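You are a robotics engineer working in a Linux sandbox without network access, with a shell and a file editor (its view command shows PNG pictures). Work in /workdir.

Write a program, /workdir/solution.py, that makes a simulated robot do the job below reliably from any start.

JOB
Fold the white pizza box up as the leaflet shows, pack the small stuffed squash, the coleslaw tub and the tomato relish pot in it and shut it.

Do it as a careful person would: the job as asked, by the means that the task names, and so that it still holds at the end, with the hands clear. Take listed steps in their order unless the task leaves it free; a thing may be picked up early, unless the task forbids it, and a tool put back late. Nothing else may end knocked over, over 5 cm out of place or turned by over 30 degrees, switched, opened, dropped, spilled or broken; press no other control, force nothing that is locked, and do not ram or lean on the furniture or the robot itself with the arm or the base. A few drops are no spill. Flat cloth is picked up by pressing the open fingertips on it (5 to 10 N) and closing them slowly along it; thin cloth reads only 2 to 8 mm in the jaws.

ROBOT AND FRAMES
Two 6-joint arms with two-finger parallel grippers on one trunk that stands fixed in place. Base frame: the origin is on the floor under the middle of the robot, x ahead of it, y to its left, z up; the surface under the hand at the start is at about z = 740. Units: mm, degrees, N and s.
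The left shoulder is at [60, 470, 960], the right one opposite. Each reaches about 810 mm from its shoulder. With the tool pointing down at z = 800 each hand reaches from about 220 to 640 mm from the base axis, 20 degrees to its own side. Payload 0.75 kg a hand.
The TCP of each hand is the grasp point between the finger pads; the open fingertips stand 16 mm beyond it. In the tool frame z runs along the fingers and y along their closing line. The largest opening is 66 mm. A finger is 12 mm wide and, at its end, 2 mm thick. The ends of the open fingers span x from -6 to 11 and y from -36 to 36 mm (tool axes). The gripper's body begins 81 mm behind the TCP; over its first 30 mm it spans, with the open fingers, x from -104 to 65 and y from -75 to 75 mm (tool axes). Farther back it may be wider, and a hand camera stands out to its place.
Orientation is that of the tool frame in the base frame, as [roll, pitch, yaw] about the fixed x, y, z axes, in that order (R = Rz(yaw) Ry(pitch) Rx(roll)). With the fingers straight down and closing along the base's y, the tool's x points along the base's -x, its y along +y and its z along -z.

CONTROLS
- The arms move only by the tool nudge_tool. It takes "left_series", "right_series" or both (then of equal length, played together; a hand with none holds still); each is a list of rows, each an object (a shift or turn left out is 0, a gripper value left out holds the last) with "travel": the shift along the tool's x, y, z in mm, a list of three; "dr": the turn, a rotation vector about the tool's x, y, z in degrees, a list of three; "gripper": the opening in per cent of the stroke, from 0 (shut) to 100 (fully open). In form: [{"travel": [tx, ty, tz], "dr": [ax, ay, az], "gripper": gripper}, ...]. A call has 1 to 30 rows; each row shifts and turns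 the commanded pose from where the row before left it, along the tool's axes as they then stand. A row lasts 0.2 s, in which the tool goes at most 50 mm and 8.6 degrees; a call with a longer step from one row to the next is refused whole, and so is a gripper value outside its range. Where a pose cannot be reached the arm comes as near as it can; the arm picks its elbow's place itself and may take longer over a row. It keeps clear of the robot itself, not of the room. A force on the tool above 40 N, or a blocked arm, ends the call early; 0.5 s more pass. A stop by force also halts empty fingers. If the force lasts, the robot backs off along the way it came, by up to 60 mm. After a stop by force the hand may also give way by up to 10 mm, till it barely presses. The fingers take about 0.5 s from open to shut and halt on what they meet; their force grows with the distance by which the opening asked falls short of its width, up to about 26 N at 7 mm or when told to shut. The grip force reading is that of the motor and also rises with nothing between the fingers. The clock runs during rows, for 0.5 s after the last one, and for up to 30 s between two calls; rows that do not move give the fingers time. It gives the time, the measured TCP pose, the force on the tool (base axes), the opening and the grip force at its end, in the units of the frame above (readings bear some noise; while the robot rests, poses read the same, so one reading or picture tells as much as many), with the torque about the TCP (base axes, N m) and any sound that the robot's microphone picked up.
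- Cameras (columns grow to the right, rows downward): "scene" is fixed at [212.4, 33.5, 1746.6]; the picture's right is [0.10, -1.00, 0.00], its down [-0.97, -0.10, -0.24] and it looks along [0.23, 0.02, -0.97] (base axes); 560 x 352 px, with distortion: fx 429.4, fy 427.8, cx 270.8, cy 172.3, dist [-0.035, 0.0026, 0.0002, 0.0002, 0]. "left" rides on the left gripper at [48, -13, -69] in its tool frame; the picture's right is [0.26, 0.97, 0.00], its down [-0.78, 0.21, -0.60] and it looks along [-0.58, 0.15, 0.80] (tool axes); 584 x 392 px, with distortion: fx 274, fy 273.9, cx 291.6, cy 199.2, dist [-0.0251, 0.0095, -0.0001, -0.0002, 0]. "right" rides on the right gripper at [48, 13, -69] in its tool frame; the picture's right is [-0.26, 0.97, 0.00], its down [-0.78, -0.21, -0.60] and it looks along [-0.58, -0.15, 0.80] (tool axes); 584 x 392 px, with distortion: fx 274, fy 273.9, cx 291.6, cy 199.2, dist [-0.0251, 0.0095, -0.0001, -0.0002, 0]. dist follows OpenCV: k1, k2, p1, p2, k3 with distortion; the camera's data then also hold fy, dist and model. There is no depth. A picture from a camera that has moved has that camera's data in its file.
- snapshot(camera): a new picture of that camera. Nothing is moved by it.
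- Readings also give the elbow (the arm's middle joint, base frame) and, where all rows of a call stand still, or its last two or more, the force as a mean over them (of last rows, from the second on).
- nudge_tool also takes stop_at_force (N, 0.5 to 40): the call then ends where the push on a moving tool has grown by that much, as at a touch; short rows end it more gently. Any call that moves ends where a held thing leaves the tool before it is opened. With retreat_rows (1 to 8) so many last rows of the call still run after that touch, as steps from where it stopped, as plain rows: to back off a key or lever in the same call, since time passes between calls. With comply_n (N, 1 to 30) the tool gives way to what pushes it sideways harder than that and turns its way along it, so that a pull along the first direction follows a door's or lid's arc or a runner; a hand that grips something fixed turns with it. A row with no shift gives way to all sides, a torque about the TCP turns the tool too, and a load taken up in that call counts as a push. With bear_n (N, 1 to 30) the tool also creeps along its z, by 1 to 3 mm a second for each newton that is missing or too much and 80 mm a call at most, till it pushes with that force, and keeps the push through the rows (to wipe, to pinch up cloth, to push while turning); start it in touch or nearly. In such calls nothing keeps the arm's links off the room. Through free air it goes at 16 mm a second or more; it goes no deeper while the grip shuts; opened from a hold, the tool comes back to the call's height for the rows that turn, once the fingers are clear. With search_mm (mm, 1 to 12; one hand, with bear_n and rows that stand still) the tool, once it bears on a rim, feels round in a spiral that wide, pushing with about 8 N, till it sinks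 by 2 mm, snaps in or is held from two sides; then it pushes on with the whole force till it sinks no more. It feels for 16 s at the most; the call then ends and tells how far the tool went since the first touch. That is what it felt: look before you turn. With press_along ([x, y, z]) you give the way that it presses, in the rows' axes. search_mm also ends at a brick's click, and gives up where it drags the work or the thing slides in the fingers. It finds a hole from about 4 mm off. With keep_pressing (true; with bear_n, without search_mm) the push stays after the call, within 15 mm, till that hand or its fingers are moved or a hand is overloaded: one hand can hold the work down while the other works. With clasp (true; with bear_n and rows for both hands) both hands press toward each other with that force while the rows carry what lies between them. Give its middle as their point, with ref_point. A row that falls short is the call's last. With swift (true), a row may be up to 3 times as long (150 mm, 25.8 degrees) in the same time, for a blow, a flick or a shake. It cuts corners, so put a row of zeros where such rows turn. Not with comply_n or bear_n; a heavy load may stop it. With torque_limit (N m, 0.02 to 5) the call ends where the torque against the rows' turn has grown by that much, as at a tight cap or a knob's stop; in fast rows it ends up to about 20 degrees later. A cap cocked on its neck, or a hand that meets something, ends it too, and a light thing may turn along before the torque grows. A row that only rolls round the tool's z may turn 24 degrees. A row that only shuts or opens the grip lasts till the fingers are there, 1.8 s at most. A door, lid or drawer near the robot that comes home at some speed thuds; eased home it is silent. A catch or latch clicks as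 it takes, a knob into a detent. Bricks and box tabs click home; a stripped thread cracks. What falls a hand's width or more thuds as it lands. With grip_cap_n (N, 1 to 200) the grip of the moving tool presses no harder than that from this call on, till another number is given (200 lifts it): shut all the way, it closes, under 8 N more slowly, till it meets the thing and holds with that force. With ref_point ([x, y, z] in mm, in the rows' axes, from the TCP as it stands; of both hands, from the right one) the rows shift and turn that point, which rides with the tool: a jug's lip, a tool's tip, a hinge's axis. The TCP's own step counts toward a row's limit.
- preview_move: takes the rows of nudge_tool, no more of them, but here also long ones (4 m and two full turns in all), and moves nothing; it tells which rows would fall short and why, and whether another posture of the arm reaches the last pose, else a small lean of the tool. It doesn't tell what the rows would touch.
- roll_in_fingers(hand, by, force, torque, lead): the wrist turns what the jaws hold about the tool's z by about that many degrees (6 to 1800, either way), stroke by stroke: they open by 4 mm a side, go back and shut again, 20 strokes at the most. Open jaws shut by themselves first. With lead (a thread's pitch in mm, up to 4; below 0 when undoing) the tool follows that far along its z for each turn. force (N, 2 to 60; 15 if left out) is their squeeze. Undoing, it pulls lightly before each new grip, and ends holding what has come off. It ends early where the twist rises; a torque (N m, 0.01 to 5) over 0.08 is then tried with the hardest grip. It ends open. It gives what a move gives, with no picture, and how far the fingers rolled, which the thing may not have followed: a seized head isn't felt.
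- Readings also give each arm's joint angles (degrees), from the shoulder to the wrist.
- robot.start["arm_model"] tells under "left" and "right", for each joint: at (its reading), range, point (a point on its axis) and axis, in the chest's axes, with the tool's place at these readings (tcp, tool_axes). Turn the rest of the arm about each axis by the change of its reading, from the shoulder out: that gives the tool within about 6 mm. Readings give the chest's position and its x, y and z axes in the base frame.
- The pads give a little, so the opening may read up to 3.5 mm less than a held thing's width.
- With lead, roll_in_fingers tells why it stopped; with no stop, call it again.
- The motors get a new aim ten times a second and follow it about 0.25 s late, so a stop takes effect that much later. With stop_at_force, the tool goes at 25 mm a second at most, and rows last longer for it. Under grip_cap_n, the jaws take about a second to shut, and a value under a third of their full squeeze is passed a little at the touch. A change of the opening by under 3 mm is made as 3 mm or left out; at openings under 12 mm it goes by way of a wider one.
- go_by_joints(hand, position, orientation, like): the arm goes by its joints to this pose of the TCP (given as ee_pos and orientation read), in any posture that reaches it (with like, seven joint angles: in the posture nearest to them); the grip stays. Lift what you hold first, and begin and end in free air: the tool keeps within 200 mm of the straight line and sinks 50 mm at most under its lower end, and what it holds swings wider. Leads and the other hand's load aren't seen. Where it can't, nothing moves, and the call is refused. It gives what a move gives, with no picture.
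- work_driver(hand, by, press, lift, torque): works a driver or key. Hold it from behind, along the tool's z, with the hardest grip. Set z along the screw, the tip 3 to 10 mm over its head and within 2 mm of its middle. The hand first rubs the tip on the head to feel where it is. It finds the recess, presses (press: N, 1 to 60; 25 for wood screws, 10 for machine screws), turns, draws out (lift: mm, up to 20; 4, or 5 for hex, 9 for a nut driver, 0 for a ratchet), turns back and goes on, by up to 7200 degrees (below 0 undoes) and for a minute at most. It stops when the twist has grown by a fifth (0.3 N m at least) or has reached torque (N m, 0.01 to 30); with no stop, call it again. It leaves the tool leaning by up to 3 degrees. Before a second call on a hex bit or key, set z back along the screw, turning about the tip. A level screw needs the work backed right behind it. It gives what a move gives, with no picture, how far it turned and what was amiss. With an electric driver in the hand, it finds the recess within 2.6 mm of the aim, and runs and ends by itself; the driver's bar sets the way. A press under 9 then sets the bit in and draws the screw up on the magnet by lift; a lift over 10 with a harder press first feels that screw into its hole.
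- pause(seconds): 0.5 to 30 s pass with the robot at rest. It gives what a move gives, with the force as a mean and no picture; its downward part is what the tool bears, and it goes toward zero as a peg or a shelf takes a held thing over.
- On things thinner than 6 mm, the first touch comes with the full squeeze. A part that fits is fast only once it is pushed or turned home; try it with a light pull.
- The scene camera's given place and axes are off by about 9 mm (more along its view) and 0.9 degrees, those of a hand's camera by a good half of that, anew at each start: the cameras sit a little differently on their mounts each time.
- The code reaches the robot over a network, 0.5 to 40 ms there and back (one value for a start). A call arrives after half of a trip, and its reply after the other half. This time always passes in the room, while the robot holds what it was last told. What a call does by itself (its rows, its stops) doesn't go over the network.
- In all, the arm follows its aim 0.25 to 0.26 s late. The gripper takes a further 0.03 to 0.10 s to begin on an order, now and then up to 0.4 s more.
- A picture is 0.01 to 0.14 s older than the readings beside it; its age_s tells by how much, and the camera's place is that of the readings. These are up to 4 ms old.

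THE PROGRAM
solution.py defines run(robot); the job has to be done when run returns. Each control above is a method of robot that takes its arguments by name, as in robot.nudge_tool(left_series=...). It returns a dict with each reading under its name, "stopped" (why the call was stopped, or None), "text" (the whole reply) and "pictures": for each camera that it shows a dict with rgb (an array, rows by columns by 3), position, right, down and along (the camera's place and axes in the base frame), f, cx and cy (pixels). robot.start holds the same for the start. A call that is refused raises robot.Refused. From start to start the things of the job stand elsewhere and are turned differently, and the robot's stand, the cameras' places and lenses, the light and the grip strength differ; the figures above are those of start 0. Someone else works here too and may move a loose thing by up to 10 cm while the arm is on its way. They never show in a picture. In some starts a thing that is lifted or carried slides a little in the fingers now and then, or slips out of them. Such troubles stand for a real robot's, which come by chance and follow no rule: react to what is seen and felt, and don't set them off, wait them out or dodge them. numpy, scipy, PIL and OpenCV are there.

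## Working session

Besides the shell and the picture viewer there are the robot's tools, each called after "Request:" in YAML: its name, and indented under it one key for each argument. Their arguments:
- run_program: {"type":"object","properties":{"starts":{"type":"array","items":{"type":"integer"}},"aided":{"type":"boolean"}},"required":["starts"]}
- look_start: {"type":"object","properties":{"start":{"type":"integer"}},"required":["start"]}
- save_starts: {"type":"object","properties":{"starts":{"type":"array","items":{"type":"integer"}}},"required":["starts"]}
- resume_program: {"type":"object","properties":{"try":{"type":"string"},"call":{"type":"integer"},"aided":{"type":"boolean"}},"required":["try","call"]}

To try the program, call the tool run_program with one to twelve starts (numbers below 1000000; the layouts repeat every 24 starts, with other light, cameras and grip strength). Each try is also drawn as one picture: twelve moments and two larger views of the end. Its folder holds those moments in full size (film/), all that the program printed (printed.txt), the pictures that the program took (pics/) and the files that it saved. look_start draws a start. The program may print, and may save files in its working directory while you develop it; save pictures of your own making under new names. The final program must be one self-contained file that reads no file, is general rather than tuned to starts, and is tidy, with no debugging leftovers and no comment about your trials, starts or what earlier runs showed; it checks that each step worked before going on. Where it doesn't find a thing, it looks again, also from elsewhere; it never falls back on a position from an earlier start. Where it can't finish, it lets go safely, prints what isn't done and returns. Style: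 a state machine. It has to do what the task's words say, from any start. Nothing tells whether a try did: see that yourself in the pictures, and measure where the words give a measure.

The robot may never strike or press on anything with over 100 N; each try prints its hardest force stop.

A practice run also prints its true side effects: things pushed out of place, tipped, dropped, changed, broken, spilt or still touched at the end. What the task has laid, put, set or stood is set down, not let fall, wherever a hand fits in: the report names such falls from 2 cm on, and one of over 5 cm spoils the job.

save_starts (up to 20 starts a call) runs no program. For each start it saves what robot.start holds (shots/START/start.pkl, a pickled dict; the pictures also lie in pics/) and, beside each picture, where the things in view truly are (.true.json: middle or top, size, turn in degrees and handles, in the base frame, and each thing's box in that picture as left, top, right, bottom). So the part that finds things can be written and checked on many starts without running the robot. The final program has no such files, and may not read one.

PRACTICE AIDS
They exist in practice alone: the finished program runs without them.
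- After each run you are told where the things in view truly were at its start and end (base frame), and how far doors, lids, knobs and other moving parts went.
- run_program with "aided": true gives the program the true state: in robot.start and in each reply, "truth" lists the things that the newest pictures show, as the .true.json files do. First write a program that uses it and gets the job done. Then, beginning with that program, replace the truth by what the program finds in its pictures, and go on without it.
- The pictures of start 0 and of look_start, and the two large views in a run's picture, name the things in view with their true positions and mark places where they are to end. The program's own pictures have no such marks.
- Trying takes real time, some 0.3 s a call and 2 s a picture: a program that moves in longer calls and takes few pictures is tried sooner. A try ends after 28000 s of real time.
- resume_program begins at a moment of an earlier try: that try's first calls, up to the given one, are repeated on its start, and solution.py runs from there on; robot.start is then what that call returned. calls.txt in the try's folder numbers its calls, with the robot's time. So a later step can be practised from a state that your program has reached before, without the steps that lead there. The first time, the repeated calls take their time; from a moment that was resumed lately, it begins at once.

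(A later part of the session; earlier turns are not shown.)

View /workdir/v/m.png

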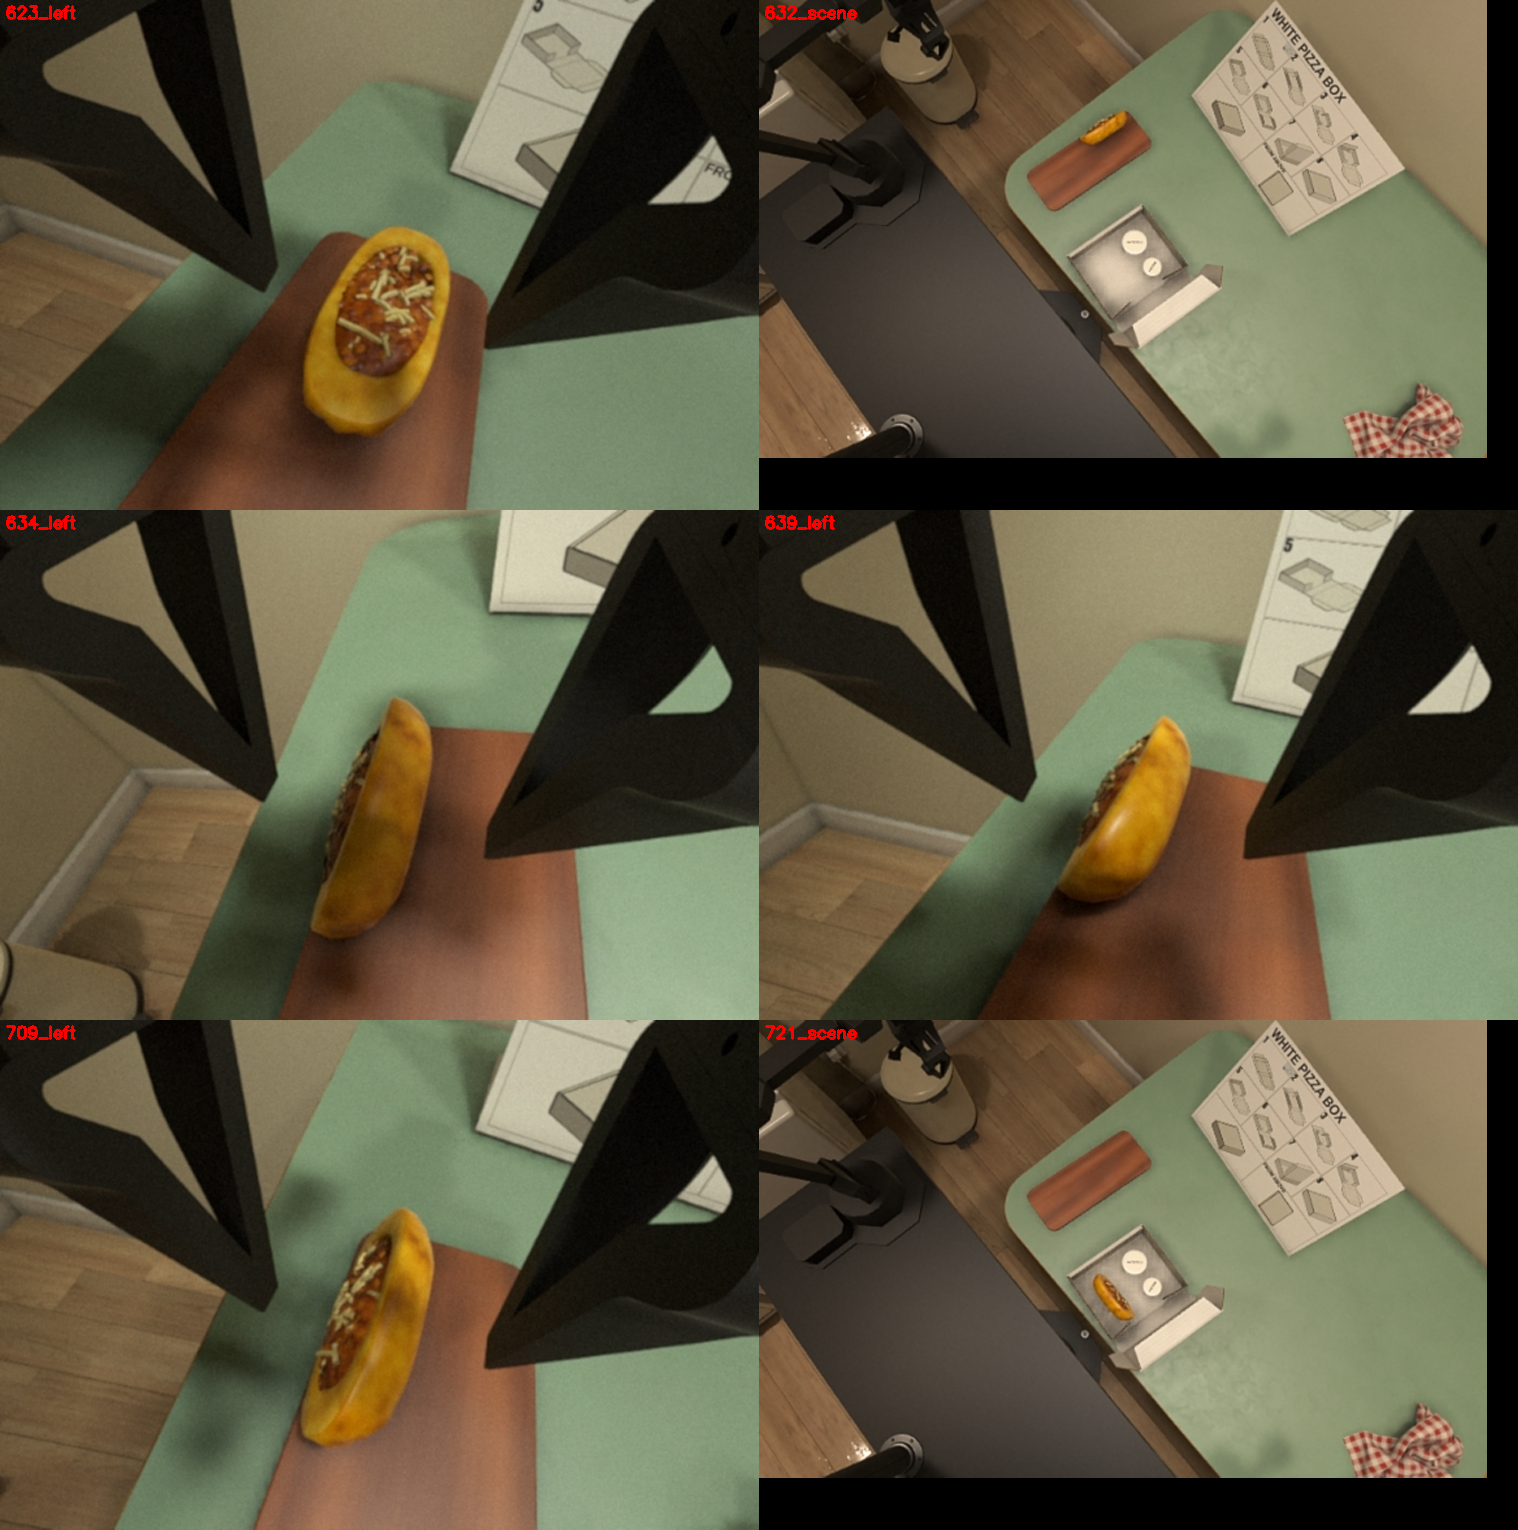

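```bash
cd /workdir; ls runs | sed 's/_start.*//' | uniq -c | tail -30 | tr '\n' ' '; echo; for d in runs/108_start* runs/105_start* runs/10[1-4]_start*; do [ -f $d/out.txt ] || continue; echo "== $d $(grep 'STEP Pack' $d/out.txt | tail -1 | sed 's/.*pick.: Grip(\([^}]*\)), .place.*/\1/' | sed 's/np.float64//')"; awk '/SPOT.*(left|right) squash/{s=$0;f=1;n=0; next} f&&/(take|carry|set_down)/&&!/home_in/{ if(n==0) print "   ", substr(s,index(s,"err")); n++; if (n>1) print substr($0,index($0,"tip"),120)} /check_pack/{f=0}' $d/out.txt | sed 's/ box .*//' | head -6; done 2>&1 | cut -c1-150 | head -220
```

```text
      1 079       1 080       1 081       1 082       4 083       1 084       1 085       8 086       6 087       1 088       5 089       8 090       1 091      12 092      12 093       1 094       1 095       1 096       1 097       1 098      12 099      12 100      12 101       1 102       1 103       1 104      12 105       1 106       1 107      12 108 
== runs/108_start100 side=-1, heading=(17.0), tilt=21, roll=0
    err [-5.6 -1.4] 0
tip [43.2 323.0 25.8] F [-3.7 2.3 0.1] op 55.6/6
tip [10.4 190.9 78.0] F [-3.4 2.3 -0.7] op 55.6/5 squash 448,121,821 t1 B[12.0 192.3]
tip [-41.4 -9.6 31.8] F [0.6 -1.0 -0.6] op 55.6/5 squash 375,-71,774 t1 B[-40.6 -6.3]
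tip [-41.8 -11.5 19.8] F [0.9 -0.6 3.9] op 55.6/5 squash 374,-73,762 t1 B[-41.4 -8.4]
tip [-43.4 -10.2 15.4] F [-0.9 2.2 1.3] op 65.5/0
== runs/108_start102 side=-1, heading=(3.5), tilt=27, roll=0
    err [-5.5 -2.0] -0
tip [94.3 262.1 26.6] F [-2.5 0.9 3.4] op 55.6/5
tip [38.2 153.4 78.5] F [-4.1 2.9 0.1] op 55.6/4 squash 414,22,821 t1 B[39.0 154.9]
tip [-41.0 -9.7 27.1] F [-0.5 2.3 -1.0] op 55.6/5 squash 317,-132,769 t1 B[-41.4 -8.4]
tip [-42.5 -11.6 19.3] F [-1.6 1.5 1.3] op 55.6/5 squash 316,-133,762 t1 B[-42.2 -9.5]
tip [-43.6 -12.6 18.9] F [-1.0 2.8 1.4] op 65.7/0
== runs/108_start104 side=-1, heading=(354.5), tilt=14, roll=0
    err [0.0 -1.1] -0
tip [123.3 164.8 25.5] F [-1.8 3.8 2.7] op 55.8/4
tip [54.7 97.4 77.6] F [-1.4 4.7 -1.0] op 55.8/5 squash 395,53,821 t1 B[53.3 97.5]
tip [-44.6 -6.5 30.6] F [0.7 0.2 0.2] op 55.8/4 squash 320,-72,773 t1 B[-47.9 -7.4]
tip [-44.3 -6.9 19.3] F [-0.3 -0.2 2.0] op 55.8/4 squash 321,-72,762 t1 B[-46.9 -7.6]
tip [-44.1 -6.9 16.4] F [0.9 -1.7 0.6] op 65.5/0
== runs/108_start105 side=-1, heading=(-2.5), tilt=27, roll=0
    err [-4.0 -0.7] -1
tip [101.5 211.8 28.0] F [-1.5 -1.0 0.5] op 55.5/7
tip [43.5 123.7 79.9] F [-2.1 1.9 -0.8] op 55.5/6 squash 409,-17,820 t1 B[43.4 122.2]
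tip [-43.1 -6.6 30.4] F [0.9 -1.0 -0.4] op 55.5/7 squash 307,-138,770 t1 B[-43.1 -10.3]
tip [-43.5 -8.3 21.7] F [-1.9 4.8 3.8] op 55.5/8 squash 306,-140,762 t1 B[-43.8 -12.4]
tip [-44.5 -7.3 14.0] F [-4.8 6.2 1.0] op 65.6/0
== runs/108_start109 side=-1, heading=(1.5), tilt=14, roll=-9
    err [-2.5 -0.6] -1
tip [76.2 289.9 25.7] F [-3.7 2.1 1.2] op 55.4/6 squash 505,227,769 t0 B[76.7 292.0]
tip [27.3 169.0 78.0] F [-4.1 2.4 -1.3] op 55.4/4 squash 434,117,820 t1 B[28.0 170.5]
tip [-46.4 -8.6 27.7] F [0.3 0.2 0.3] op 55.4/6 squash 329,-45,770 t1 B[-44.2 -8.6]
tip [-47.4 -8.9 19.6] F [0.9 -0.2 0.8] op 55.4/5 squash 327,-45,762 t0 B[-46.1 -9.0]
tip [-47.8 -8.3 15.4] F [1.5 -1.4 0.8] op 66.0/0
== runs/108_start111 side=-1, heading=(341.5), tilt=0, roll=0
    err [-2.9 -4.6] -1
tip [75.0 302.3 22.5] F [-2.7 0.9 2.2] op 53.2/7
tip [26.8 176.5 74.8] F [6.9 -2.4 -3.4] op 53.2/7 squash 471,147,821 t1 B[33.3 185.4]
tip [-44.2 -10.5 32.4] F [1.0 -0.4 -0.2] op 53.2/7 squash 341,-5,781 t1 B[-43.3 0.6]
tip [-45.7 -10.6 19.0] F [1.4 0.0 -0.1] op 53.2/8 squash 339,-5,767 t1 B[-45.2 0.0]
tip [-45.7 -10.8 18.1] F [0.6 -0.1 0.7] op 66.0/0 squash 339,-5,761 t0 B[-45.2 0.0]
== runs/108_start113 side=-1, heading=(178.0), tilt=14, roll=-9
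    err [8.9 -5.7] 0
tip [-47.4 328.3 23.8] F [0.1 -0.4 3.0] op 54.7/6
tip [-44.6 192.9 77.6] F [-2.3 2.6 -0.6] op 54.7/6 squash 290,136,822 t0 B[-48.0 196.9]
tip [-47.0 -11.8 26.6] F [1.0 -0.3 0.3] op 54.7/6 squash 307,-67,771 t0 B[-48.8 -6.8]
tip [-46.8 -12.9 17.2] F [-2.4 6.2 3.0] op 54.7/7 squash 307,-67,761 t0 B[-48.8 -6.8]
tip [-44.0 -15.9 16.4] F [1.1 -2.4 -0.6] op 65.8/0
== runs/108_start116 side=-1, heading=(-1.5), tilt=14, roll=-9
    err [-5.1 5.6] 2
tip [180.8 251.3 24.2] F [-3.5 2.9 1.4] op 55.4/4 squash 581,236,769 t0 B[186.8 247.6]
tip [86.9 150.2 70.8] F [2.5 -1.8 -2.4] op 55.4/4 squash 488,131,814 t1 B[90.1 145.9]
tip [-44.8 -2.8 30.9] F [0.0 0.2 0.4] op 55.4/4 squash 357,-26,773 t1 B[-46.3 -6.4]
tip [-45.1 -2.5 19.8] F [0.6 0.9 1.0] op 55.4/4 squash 356,-26,762 t1 B[-47.3 -6.4]
tip [-45.7 -3.8 19.4] F [0.4 -0.4 1.3] op 65.9/0
== runs/108_start118 side=-1, heading=(24.0), tilt=27, roll=0
    err [-4.1 1.7] 2
tip [126.7 248.1 24.8] F [-1.7 1.3 2.1] op 55.4/8
tip [55.9 146.8 71.2] F [1.8 -3.1 -3.4] op 55.4/7 squash 387,-15,814 t2 B[54.0 145.0]
tip [-42.5 -7.1 31.4] F [-1.4 1.9 0.0] op 55.4/8 squash 285,-161,774 t1 B[-42.9 -4.5]
tip [-44.6 -8.0 19.3] F [-3.9 7.8 2.7] op 55.4/8 squash 284,-161,762 t1 B[-43.9 -4.5]
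tip [-43.5 -9.7 18.3] F [1.0 -2.6 0.3] op 66.0/0
== runs/108_start119 side=-1, heading=(5.5), tilt=14, roll=-9
    err [-4.9 -0.8] 1
tip [144.7 234.4 25.8] F [-4.0 2.6 0.5] op 55.2/6
tip [65.9 136.6 77.0] F [-3.9 3.2 -1.5] op 55.1/5 squash 465,108,819 t4 B[68.8 138.5]
tip [-44.3 -7.3 30.6] F [-0.9 1.2 -0.4] op 55.1/6 squash 364,-45,772 t3 B[-42.6 -7.0]
tip [-44.7 -8.0 20.6] F [1.3 -0.8 3.4] op 55.1/6 squash 363,-46,762 t4 B[-43.7 -8.0]
tip [-45.4 -7.8 19.1] F [-0.7 0.5 1.8] op 66.0/0 squash 364,-46,761 t0 B[-42.7 -8.0]
== runs/108_start97 side=-1, heading=(14.5), tilt=14, roll=-9
    err [-1.3 -8.0] 0
tip [279.3 255.6 27.5] F [-9.0 3.5 1.7] op 55.4/7
tip [150.4 206.5 36.5] F [5.4 -3.0 -5.2] op 55.4/7 squash 574,171,778 t0 B[144.6 212.3]
tip [151.7 206.5 31.4] F [-2.2 0.0 -1.0] op 55.4/6 squash 575,170,772 t1 B[145.7 211.4]
tip [152.4 205.7 31.6] F [-0.3 -0.2 0.2] op 66.0/0 squash 575,169,768 t0 B[145.8 210.4]
tip [135.0 206.3 111.5] F [4.4 -2.7 -0.9] op 66.0/0
== runs/108_start99 side=-1, heading=(354.0), tilt=0, roll=-9
    err [-1.8 -3.7] -1
tip [152.1 251.7 25.0] F [-3.3 1.4 0.2] op 54.3/6
tip [116.8 207.0 77.2] F [0.9 -0.7 -0.8] op 26.2/0 squash 537,260,773 t63 B[145.9 293.8]
    err [3.4 -2.8] 4
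tip [142.7 288.6 21.9] F [-6.1 1.7 1.5] op 47.6/8 squash 536,259,773 t61 B[145.0 292.8]
tip [68.6 172.3 78.0] F [-4.0 1.0 -1.9] op 47.6/8 squash 452,145,830 t61 B[71.3 171.9]
== runs/105_start75 side=-1, heading=(352.0), tilt=0, roll=0
    err [-6.9 -3.7] 0
tip [156.2 220.8 21.6] F [-5.0 1.1 2.3] op 53.4/4
tip [75.5 125.6 74.6] F [6.0 -4.1 -3.6] op 53.4/5 squash 453,140,823 t1 B[86.1 134.7]
tip [-42.1 -11.1 34.6] F [-0.7 -0.3 -0.8] op 53.4/5 squash 320,13,784 t1 B[-40.1 0.9]
tip [-42.9 -11.1 19.9] F [0.7 -1.0 0.3] op 53.4/5 squash 319,13,769 t1 B[-41.1 0.9]
tip [-43.0 -11.0 19.5] F [-1.4 1.7 1.0] op 66.0/0 squash 319,14,761 t0 B[-41.2 1.8]
== runs/105_start76 side=-1, heading=(17.5), tilt=0, roll=0
    err [-4.0 -1.3] 0
tip [159.0 223.2 24.4] F [-0.1 0.5 4.2] op 55.2/7
tip [73.4 132.8 76.8] F [-2.8 4.1 -1.3] op 55.2/7 squash 427,140,820 t0 B[80.3 130.1]
tip [-43.5 -3.1 31.1] F [-0.1 -0.8 1.0] op 55.2/7 squash 333,-21,774 t1 B[-42.7 -10.0]
tip [-43.6 -2.4 18.7] F [-0.4 2.2 4.3] op 55.2/7 squash 332,-20,762 t1 B[-43.5 -8.9]
tip [-45.0 -2.4 17.4] F [-1.9 3.9 1.7] op 66.0/0
== runs/105_start79 side=-1, heading=(0.0), tilt=0, roll=0
    err [3.2 -3.8] 1
tip [-26.9 305.0 22.7] F [0.0 0.0 2.7] op 55.3/7
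tip [-30.6 178.6 78.5] F [-3.7 1.4 0.0] op 55.3/7 squash 378,162,824 t1 B[-30.9 187.7]
tip [-37.8 -11.1 28.6] F [0.9 -0.5 -1.4] op 55.3/6 squash 316,-16,775 t0 B[-41.5 -0.5]
tip [-38.7 -10.1 15.8] F [-1.6 2.0 -1.1] op 55.3/7 squash 316,-15,762 t1 B[-41.8 0.5]
tip [-38.4 -10.4 15.6] F [-1.2 1.7 0.9] op 66.0/0
== runs/105_start80 side=-1, heading=(-5.5), tilt=0, roll=0
    err [-0.5 -0.5] 0
tip [71.4 178.1 23.8] F [-0.8 0.9 4.5] op 53.5/7
tip [24.3 103.1 78.3] F [-1.9 1.3 -0.2] op 53.5/6 squash 388,73,823 t0 B[27.3 107.8]
tip [-41.8 -4.4 31.8] F [0.1 -0.9 -0.5] op 53.5/7 squash 302,-23,777 t1 B[-44.5 0.8]
tip [-43.2 -2.6 16.6] F [-4.2 5.2 1.0] op 53.5/6 squash 300,-20,762 t0 B[-46.9 3.5]
tip [-43.0 -3.7 16.5] F [-1.8 2.6 0.2] op 65.5/0
== runs/105_start81 side=-1, heading=(355.0), tilt=21, roll=-9
    err [-1.7 -1.4] -2
tip [142.5 176.0 27.4] F [-3.4 3.7 3.3] op 55.5/7 squash 476,63,769 t0 B[139.9 177.6]
tip [63.7 101.3 78.1] F [-2.4 3.2 -0.7] op 55.5/7 squash 394,-7,819 t1 B[61.7 103.4]
tip [-43.9 -10.3 30.3] F [-1.1 1.7 -0.3] op 55.5/6 squash 282,-113,771 t1 B[-44.6 -8.3]
tip [-45.7 -11.6 20.9] F [0.5 2.0 2.3] op 55.5/7 squash 280,-115,762 t1 B[-46.5 -10.4]
tip [-46.1 -11.5 18.4] F [-1.4 3.1 1.3] op 66.0/0
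== runs/105_start84 side=-1, heading=(-1.0), tilt=21, roll=0
    err [-4.3 2.4] -0
tip [175.3 224.1 26.1] F [-4.0 2.8 0.9] op 55.7/4
tip [83.4 131.1 71.9] F [3.7 -4.7 -3.8] op 55.7/4 squash 496,66,813 t1 B[82.3 130.5]
tip [-41.4 -9.0 35.1] F [0.5 -0.9 -0.4] op 55.7/4 squash 367,-64,777 t1 B[-39.7 -6.1]
tip [-42.8 -9.6 20.9] F [-0.1 -0.5 0.1] op 55.7/3 squash 365,-65,762 t0 B[-41.7 -7.2]
tip [-44.2 -10.2 20.3] F [-0.7 0.7 0.3] op 65.8/0
== runs/105_start85 side=-1, heading=(365.5), tilt=21, roll=0
    err [-0.9 0.8] -1
tip [148.8 287.9 25.2] F [-2.9 2.4 1.1] op 55.4/6
tip [70.0 167.2 77.3] F [-2.0 2.8 -0.1] op 55.4/6 squash 426,109,820 t0 B[67.0 167.0]
tip [-44.9 -8.7 28.4] F [0.2 -0.2 0.2] op 55.4/7 squash 313,-67,771 t1 B[-46.0 -9.0]
tip [-45.7 -8.6 18.5] F [-3.3 5.0 4.3] op 55.7/6 squash 313,-67,762 t0 B[-46.0 -9.0]
tip [-43.8 -10.7 17.5] F [-1.0 2.7 1.6] op 65.5/0
== runs/105_start89 side=-1, heading=(-2.5), tilt=0, roll=0
    err [-3.0 -8.0] 1
tip [-248.6 153.5 23.9] F [-0.5 -0.5 4.0] op 55.9/5 squash 273,273,768 t0 B[-246.0 165.0]
tip [-168.0 81.4 77.0] F [-3.0 0.8 -1.4] op 55.9/5 squash 326,181,821 t0 B[-167.2 93.9]
tip [-45.2 -21.6 27.6] F [0.5 0.4 -1.0] op 55.9/5 squash 407,46,772 t1 B[-48.5 -9.4]
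tip [-45.0 -22.3 17.5] F [0.2 -0.3 -0.6] op 55.9/5 squash 407,46,762 t0 B[-48.5 -9.4]
tip [-45.1 -22.5 17.1] F [0.6 -0.0 0.8] op 65.7/0
== runs/105_start90 side=1, heading=(36.5), tilt=27, roll=0
    err [-0.2 -3.2] 0
tip [179.8 286.8 24.6] F [-5.7 3.0 0.7] op 53.6/6
tip [74.8 199.9 32.6] F [5.9 -7.4 -3.6] op 53.6/6 squash 488,22,777 t2 B[71.8 206.5]
tip [75.5 198.6 25.1] F [-0.1 -0.0 -0.8] op 53.6/7 squash 489,21,770 t1 B[72.8 205.6]
tip [76.0 199.0 24.9] F [1.2 -0.9 0.7] op 66.0/0 squash 489,21,768 t0 B[72.8 205.6]
tip [65.6 204.7 108.7] F [1.5 -2.2 -2.4] op 66.0/0
== runs/105_start92 side=-1, heading=(355.0), tilt=21, roll=0
    err [-5.0 6.0] 2
tip [170.0 284.1 26.1] F [-2.0 1.0 -0.3] op 55.6/5
tip [80.8 170.1 72.8] F [0.0 0.4 -4.1] op 55.6/5 squash 497,122,814 t1 B[79.9 168.0]
tip [-43.1 -5.7 28.7] F [-0.5 0.2 -0.1] op 55.6/5 squash 383,-57,768 t1 B[-43.3 -4.7]
tip [-43.7 -6.8 21.2] F [-4.5 6.3 5.6] op 55.6/5 squash 382,-57,761 t0 B[-44.3 -4.7]
tip [-43.1 -5.7 17.4] F [-2.5 4.1 1.6] op 65.6/0
== runs/105_start94 
== runs/105_start95 side=-1, heading=(4.0), tilt=14, roll=-9
    err [-7.3 -1.3] 2
tip [131.2 196.5 25.2] F [-4.6 3.2 3.0] op 55.3/4
tip [56.1 112.9 79.2] F [-2.9 2.4 -2.4] op 55.3/4 squash 466,123,822 t1 B[62.0 113.9]
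tip [-46.8 -6.9 31.9] F [-0.6 0.5 0.1] op 55.3/4 squash 366,-5,774 t0 B[-44.5 -8.7]
tip [-46.9 -7.4 18.5] F [1.3 -0.4 2.2] op 55.3/4 squash 365,-5,761 t0 B[-45.5 -8.6]
tip [-46.9 -7.8 17.9] F [1.8 -1.5 0.4] op 66.1/0 bw=46
== runs/101_start11 side=-1, heading=(3.5), tilt=14, roll=0
    err [-7.8 5.2] 0
tip [318.4 176.2 26.3] F [-4.8 4.4 1.3] op 55.4/5
tip [179.1 177.3 36.0] F [3.8 -3.9 -5.3] op 55.4/4 squash 532,135,778 t0 B[178.6 174.0]
tip [180.3 177.6 27.2] F [-3.5 2.9 1.5] op 55.4/5 squash 533,135,770 t0 B[179.6 173.9]
tip [181.7 177.7 27.1] F [-1.0 2.1 1.4] op 65.5/0 squash 534,135,768 t0 B[180.6 173.8]
tip [165.3 179.9 112.7] F [5.3 -4.2 -1.8] op 65.5/0
== runs/101_start13 side=-1, heading=(2.0), tilt=0, roll=0
    err [-2.4 -2.5] -0
tip [-221.6 112.0 23.2] F [1.3 1.1 5.4] op 55.5/7
tip [-149.0 62.0 73.4] F [3.3 4.6 -3.4] op 55.5/6 squash 449,161,818 t1 B[-152.1 67.6]
tip [-41.2 -6.1 33.1] F [-0.1 -0.5 -0.5] op 55.5/7 squash 374,57,778 t1 B[-43.1 -0.0]
tip [-42.9 -7.6 19.1] F [-1.0 0.0 0.6] op 55.5/7 squash 372,59,764 t1 B[-45.0 -2.1]
tip [-42.8 -7.6 18.9] F [1.0 0.5 1.9] op 66.1/0 squash 372,59,761 t0 B[-45.0 -2.1]
== runs/101_start14 side=-1, heading=(-1.0), tilt=0, roll=0
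    err [-2.2 -0.2] 0
tip [-179.6 8.8 24.8] F [-0.3 0.7 4.2] op 55.5/3
tip [-127.3 -1.5 79.0] F [-4.5 -3.3 -1.8] op 55.5/4 squash 348,54,823 t0 B[-127.5 6.3]
tip [-43.6 -9.7 30.1] F [1.6 0.6 0.1] op 55.5/4 squash 335,-29,774 t0 B[-43.9 -2.3]
tip [-43.8 -9.8 18.6] F [2.1 1.2 0.4] op 55.5/4 squash 335,-29,762 t0 B[-43.9 -2.3]
tip [-45.6 -11.7 16.8] F [-4.7 -2.4 0.7] op 65.5/0
== runs/101_start2 side=-1, heading=(352.0), tilt=0, roll=0
    err [-5.8 1.9] -1
tip [38.1 292.6 21.8] F [2.7 0.1 3.7] op 55.8/6
tip [1.1 171.5 74.8] F [1.3 -0.5 -3.8] op 55.8/6 squash 463,135,821 t0 B[7.4 173.2]
tip [-47.1 -7.6 32.2] F [-0.0 -0.2 -0.1] op 55.8/5 squash 351,-12,777 t1 B[-44.4 -4.2]
tip [-47.8 -6.9 19.1] F [2.4 -1.7 0.0] op 55.8/6 squash 351,-11,764 t1 B[-44.8 -3.3]
tip [-48.4 -7.4 18.5] F [-1.0 1.3 0.8] op 65.8/0 squash 351,-11,761 t0 B[-44.8 -3.3]
== runs/101_start20 side=-1, heading=(6.0), tilt=14, roll=-9
    err [-5.3 4.0] 2
tip [161.2 260.6 24.7] F [-5.0 2.5 0.7] op 55.4/7
tip [72.9 155.3 72.2] F [-1.1 1.2 -3.5] op 55.4/6 squash 490,131,815 t1 B[76.0 152.0]
tip [-47.2 -3.2 29.8] F [0.9 -0.3 0.6] op 55.4/6 squash 364,-26,768 t2 B[-50.0 -5.0]
tip [-47.1 -5.6 23.1] F [-1.3 1.3 4.5] op 55.4/6 squash 364,-29,762 t2 B[-50.0 -8.0]
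tip [-49.3 -4.4 17.1] F [-1.5 1.5 1.6] op 66.0/0 squash 364,-29,761 t0 B[-50.0 -8.0]
== runs/101_start22 side=-1, heading=(23.5), tilt=27, roll=0
    err [-10.5 0.0] 0
tip [-58.1 87.3 28.3] F [-0.2 1.0 7.4] op 8.4/34
tip [-59.6 86.0 28.5] F [-3.4 -3.7 1.3] op 8.4/33 tub 367,-114,762 t0 B[40.8 26.7] pot 383,-178,758 t0 B[44.3 -39.2] box
tip [-62.3 86.1 86.6] F [0.8 2.0 -2.0] op 66.1/0 wt=87
    err [-9.5 0.1] 0
tip [168.4 204.2 26.5] F [-1.0 3.9 2.8] op 55.4/6 squash 464,81,769 t0 B[173.3 199.6]
== runs/101_start23 side=-1, heading=(5.5), tilt=14, roll=0
    err [-10.5 -3.0] 0
tip [40.2 249.4 24.7] F [-0.1 0.1 2.3] op 55.8/4
tip [1.3 147.2 78.0] F [-4.2 1.5 -1.6] op 55.8/4 squash 477,118,822 t0 B[5.3 150.8]
tip [-48.1 -11.1 30.3] F [1.0 0.4 0.4] op 55.8/4 squash 395,-26,774 t1 B[-47.7 -6.2]
tip [-48.1 -10.0 17.9] F [-4.4 3.7 2.4] op 55.8/4 squash 395,-25,761 t0 B[-47.9 -5.2]
tip [-47.7 -10.6 16.7] F [-5.2 4.3 2.0] op 65.7/0
== runs/101_start27 side=-1, heading=(351.5), tilt=0, roll=9
    err [-1.1 -3.7] 0
tip [139.7 239.2 20.1] F [1.5 -1.0 2.1] op 53.0/6
tip [62.3 139.2 80.9] F [-2.8 1.8 -1.4] op 53.0/7 squash 456,133,830 t1 B[66.2 143.0]
tip [-45.9 -9.0 32.9] F [-0.4 -0.6 -0.4] op 53.0/6 squash 334,-3,783 t1 B[-46.0 -1.2]
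tip [-46.2 -5.8 16.3] F [-5.1 4.9 -0.5] op 53.0/7 squash 334,0,766 t1 B[-46.2 1.8]
tip [-45.8 -8.0 17.2] F [-3.8 3.5 0.0] op 66.0/0 squash 334,0,761 t0 B[-46.2 1.8]
== runs/101_start4 side=-1, heading=(16.5), tilt=14, roll=0
    err [-6.5 1.0] -1
```

```bash
cd /workdir; grep -l "did not stay\|slipped away" runs/*/printed.txt runs/*/out.txt 2>/dev/null | sed 's#/[a-z]*.txt##' | sort -u | while read d; do echo "$d: $(cat $d/printed.txt | grep -c 'did not stay') $(grep -h 'did not stay\|slipped away' $d/printed.txt | sort | uniq -c | tr '\n' ';' | cut -c1-160)"; done; grep -h -A1 "held thing left" runs/*/out.txt | grep -v "^--" | grep -v STOP | cut -c1-190 | tail -30
```

```text
runs/100_start50: 2       2 pack: the squash did not stay in the fingers;
runs/108_start99: 0 
   59 bend:1583<carry_out r e [0.0 0.0 0.0] tip [-74.3 1.4 4.0] F [0.1 0.1 3.9] op 18.0/3 nfe=-4 nbe=-4 box 439,-198 -14
   269 bend:1579<bend r e [0.0 0.0 0.0] tip [16.6 88.0 4.5] F [-0.8 -0.1 0.6] op 52.2/1 ns=79 fs=78 fw=24 wt=86 box 421,-284 -2
   346 roll_over:1771<carry_out r e [0.0 0.0 0.0] tip [-11.2 66.2 18.4] F [-1.1 -1.5 3.6] op 22.9/5 fs=90 iw=58 box 420,-348 -2
   331 roll_over:1771<carry_out r e [0.0 0.0 0.0] tip [-9.8 66.3 20.6] F [-1.6 -0.1 1.9] op 21.1/25 iw=59 box 469,-247 31
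   138 sweep:1595<carry_out r e [0.0 0.0 0.0] tip [57.3 0.1 4.3] F [1.0 -0.6 3.5] op 29.4/2 fs=136 ffe=-4 fbe=-5 box 459,-297 -31
   205 bend:1579<carry_out r e [0.0 0.0 0.0] tip [-10.0 129.7 4.4] F [-0.0 -0.4 -0.2] op 49.9/0 wt=14 iw=-1 box 451,-295 -30
   267 bend:1579<bend r e [0.0 0.0 0.0] tip [12.7 87.7 5.7] F [-2.0 -3.3 0.4] op 52.8/1 fw=5 wt=86 box 442,-308 -29
   337 roll_over:1771<carry_out r e [0.0 0.0 0.0] tip [-8.5 60.2 23.4] F [-2.3 -0.4 3.1] op 29.1/3 iw=46 box 441,-341 0
   338 roll_over:1771<carry_out r e [0.0 0.0 0.0] tip [-7.2 71.1 19.0] F [-0.8 0.0 5.6] op 22.2/7 iw=58 box 425,-350 -13
   366 roll_over:1771<carry_out r e [0.0 0.0 0.0] tip [-10.0 59.6 19.5] F [0.5 -0.5 2.4] op 28.3/1 iw=49 box 425,-324 -6
   518 roll_over:1787<carry_out r e [0.0 0.0 0.0] tip [-8.5 63.0 24.2] F [-0.6 0.8 1.2] op 28.9/6 fw=88 wt=98 box 361,-328 -1
   519 roll_over:1787<carry_out r e [0.0 0.0 0.0] tip [-10.6 68.8 14.3] F [-0.8 0.1 6.3] op 22.6/29 wt=96 iw=64 box 362,-330 -2
   343 roll_over:1790<carry_out r e [0.0 0.0 0.0] tip [-6.2 67.4 21.1] F [-1.3 -0.6 0.6] op 22.5/4 iw=59 box 348,-177 23
   321 roll_over:1790<carry_out r e [0.0 0.0 0.0] tip [-8.1 61.1 26.1] F [-1.4 -0.4 1.1] op 28.6/6 fw=88 iw=44 box 420,-271 12
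   322 roll_over:1790<carry_out r e [0.0 0.0 0.0] tip [-9.2 66.3 13.9] F [-0.6 -0.3 1.8] op 22.7/28 wt=97 iw=62 box 419,-272 12
   356 roll_over:1790<carry_out r e [0.0 0.0 0.0] tip [-10.9 66.3 20.6] F [-1.8 -0.3 2.4] op 24.6/2 iw=56 box 401,-244 14
   327 roll_over:1790<carry_out r e [0.0 0.0 0.0] tip [-9.6 60.8 21.4] F [0.5 0.8 0.4] op 29.1/5 nfe=90 fw=88 wt=98 iw=47 box 392,-292 3
   328 roll_over:1790<carry_out r e [0.0 0.0 0.0] tip [-10.8 67.1 13.2] F [-0.1 0.5 2.1] op 22.2/29 wt=95 iw=64 box 392,-293 3
   337 roll_over:1790<carry_out r e [0.0 0.0 0.0] tip [-12.3 64.1 17.8] F [-0.9 1.1 3.6] op 23.8/2 iw=58 box 446,-251 40
   341 bend:1640<carry_out r e [0.0 0.0 0.0] tip [-12.1 68.9 3.3] F [-1.2 0.6 5.2] op 22.7/4 ns=79 nfe=91 ffe=90 fw=85 wt=50 iw=-2 box 406,-184 42
   324 roll_over:1790<carry_out r e [0.0 0.0 0.0] tip [-8.5 68.3 14.1] F [-1.1 0.6 1.6] op 22.6/24 iw=62 box 508,-217 33
   426 roll_over:1790<carry_out r e [0.0 0.0 0.0] tip [-8.9 68.6 21.6] F [-0.7 -0.6 1.0] op 24.5/2 iw=55 box 355,-296 -2
   241 bend:1598<carry_out r e [0.0 0.0 0.0] tip [14.7 122.4 2.9] F [-2.1 -1.8 6.9] op 37.4/0 wt=92 iw=9 box 408,-301 -6
   305 bend:1640<carry_out r e [0.0 0.0 0.0] tip [14.0 67.0 2.7] F [-1.1 -0.8 6.0] op 23.9/3 ns=78 fs=78 nfe=94 ffe=94 wt=49 iw=-2 box 408,-314 -6
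   339 roll_over:1790<carry_out r e [0.0 0.0 0.0] tip [-8.1 61.2 22.6] F [-1.4 -1.5 2.7] op 29.9/1 iw=49 box 414,-334 -4
   399 bend:1602<carry_out r e [0.0 0.0 0.0] tip [6.8 -281.6 3.1] F [-0.8 -0.8 7.2] op 30.7/0 fl=105 box 417,-332 -5
   58 bend:1602<carry_out r e [0.0 0.0 0.0] tip [74.2 -46.1 2.9] F [-0.8 -0.2 4.4] op 18.2/6 box 392,-71 -11
   251 straighten:1626<carry_out r e [0.0 0.0 0.0] tip [-9.9 119.2 4.4] F [-1.1 -0.4 3.5] op 41.9/0 box 460,-209 38
   344 roll_over:1790<carry_out r e [0.0 0.0 0.0] tip [-7.4 65.6 19.2] F [-1.7 0.8 0.4] op 21.6/6 iw=61 box 522,-290 36
   577 carry:2253<carry_out l e [0.0 0.0 0.0] tip [116.8 207.0 77.2] F [0.9 -0.7 -0.8] op 26.2/0 squash 537,260,773 t63 B[145.9 293.8] box 366,-20 -5
```

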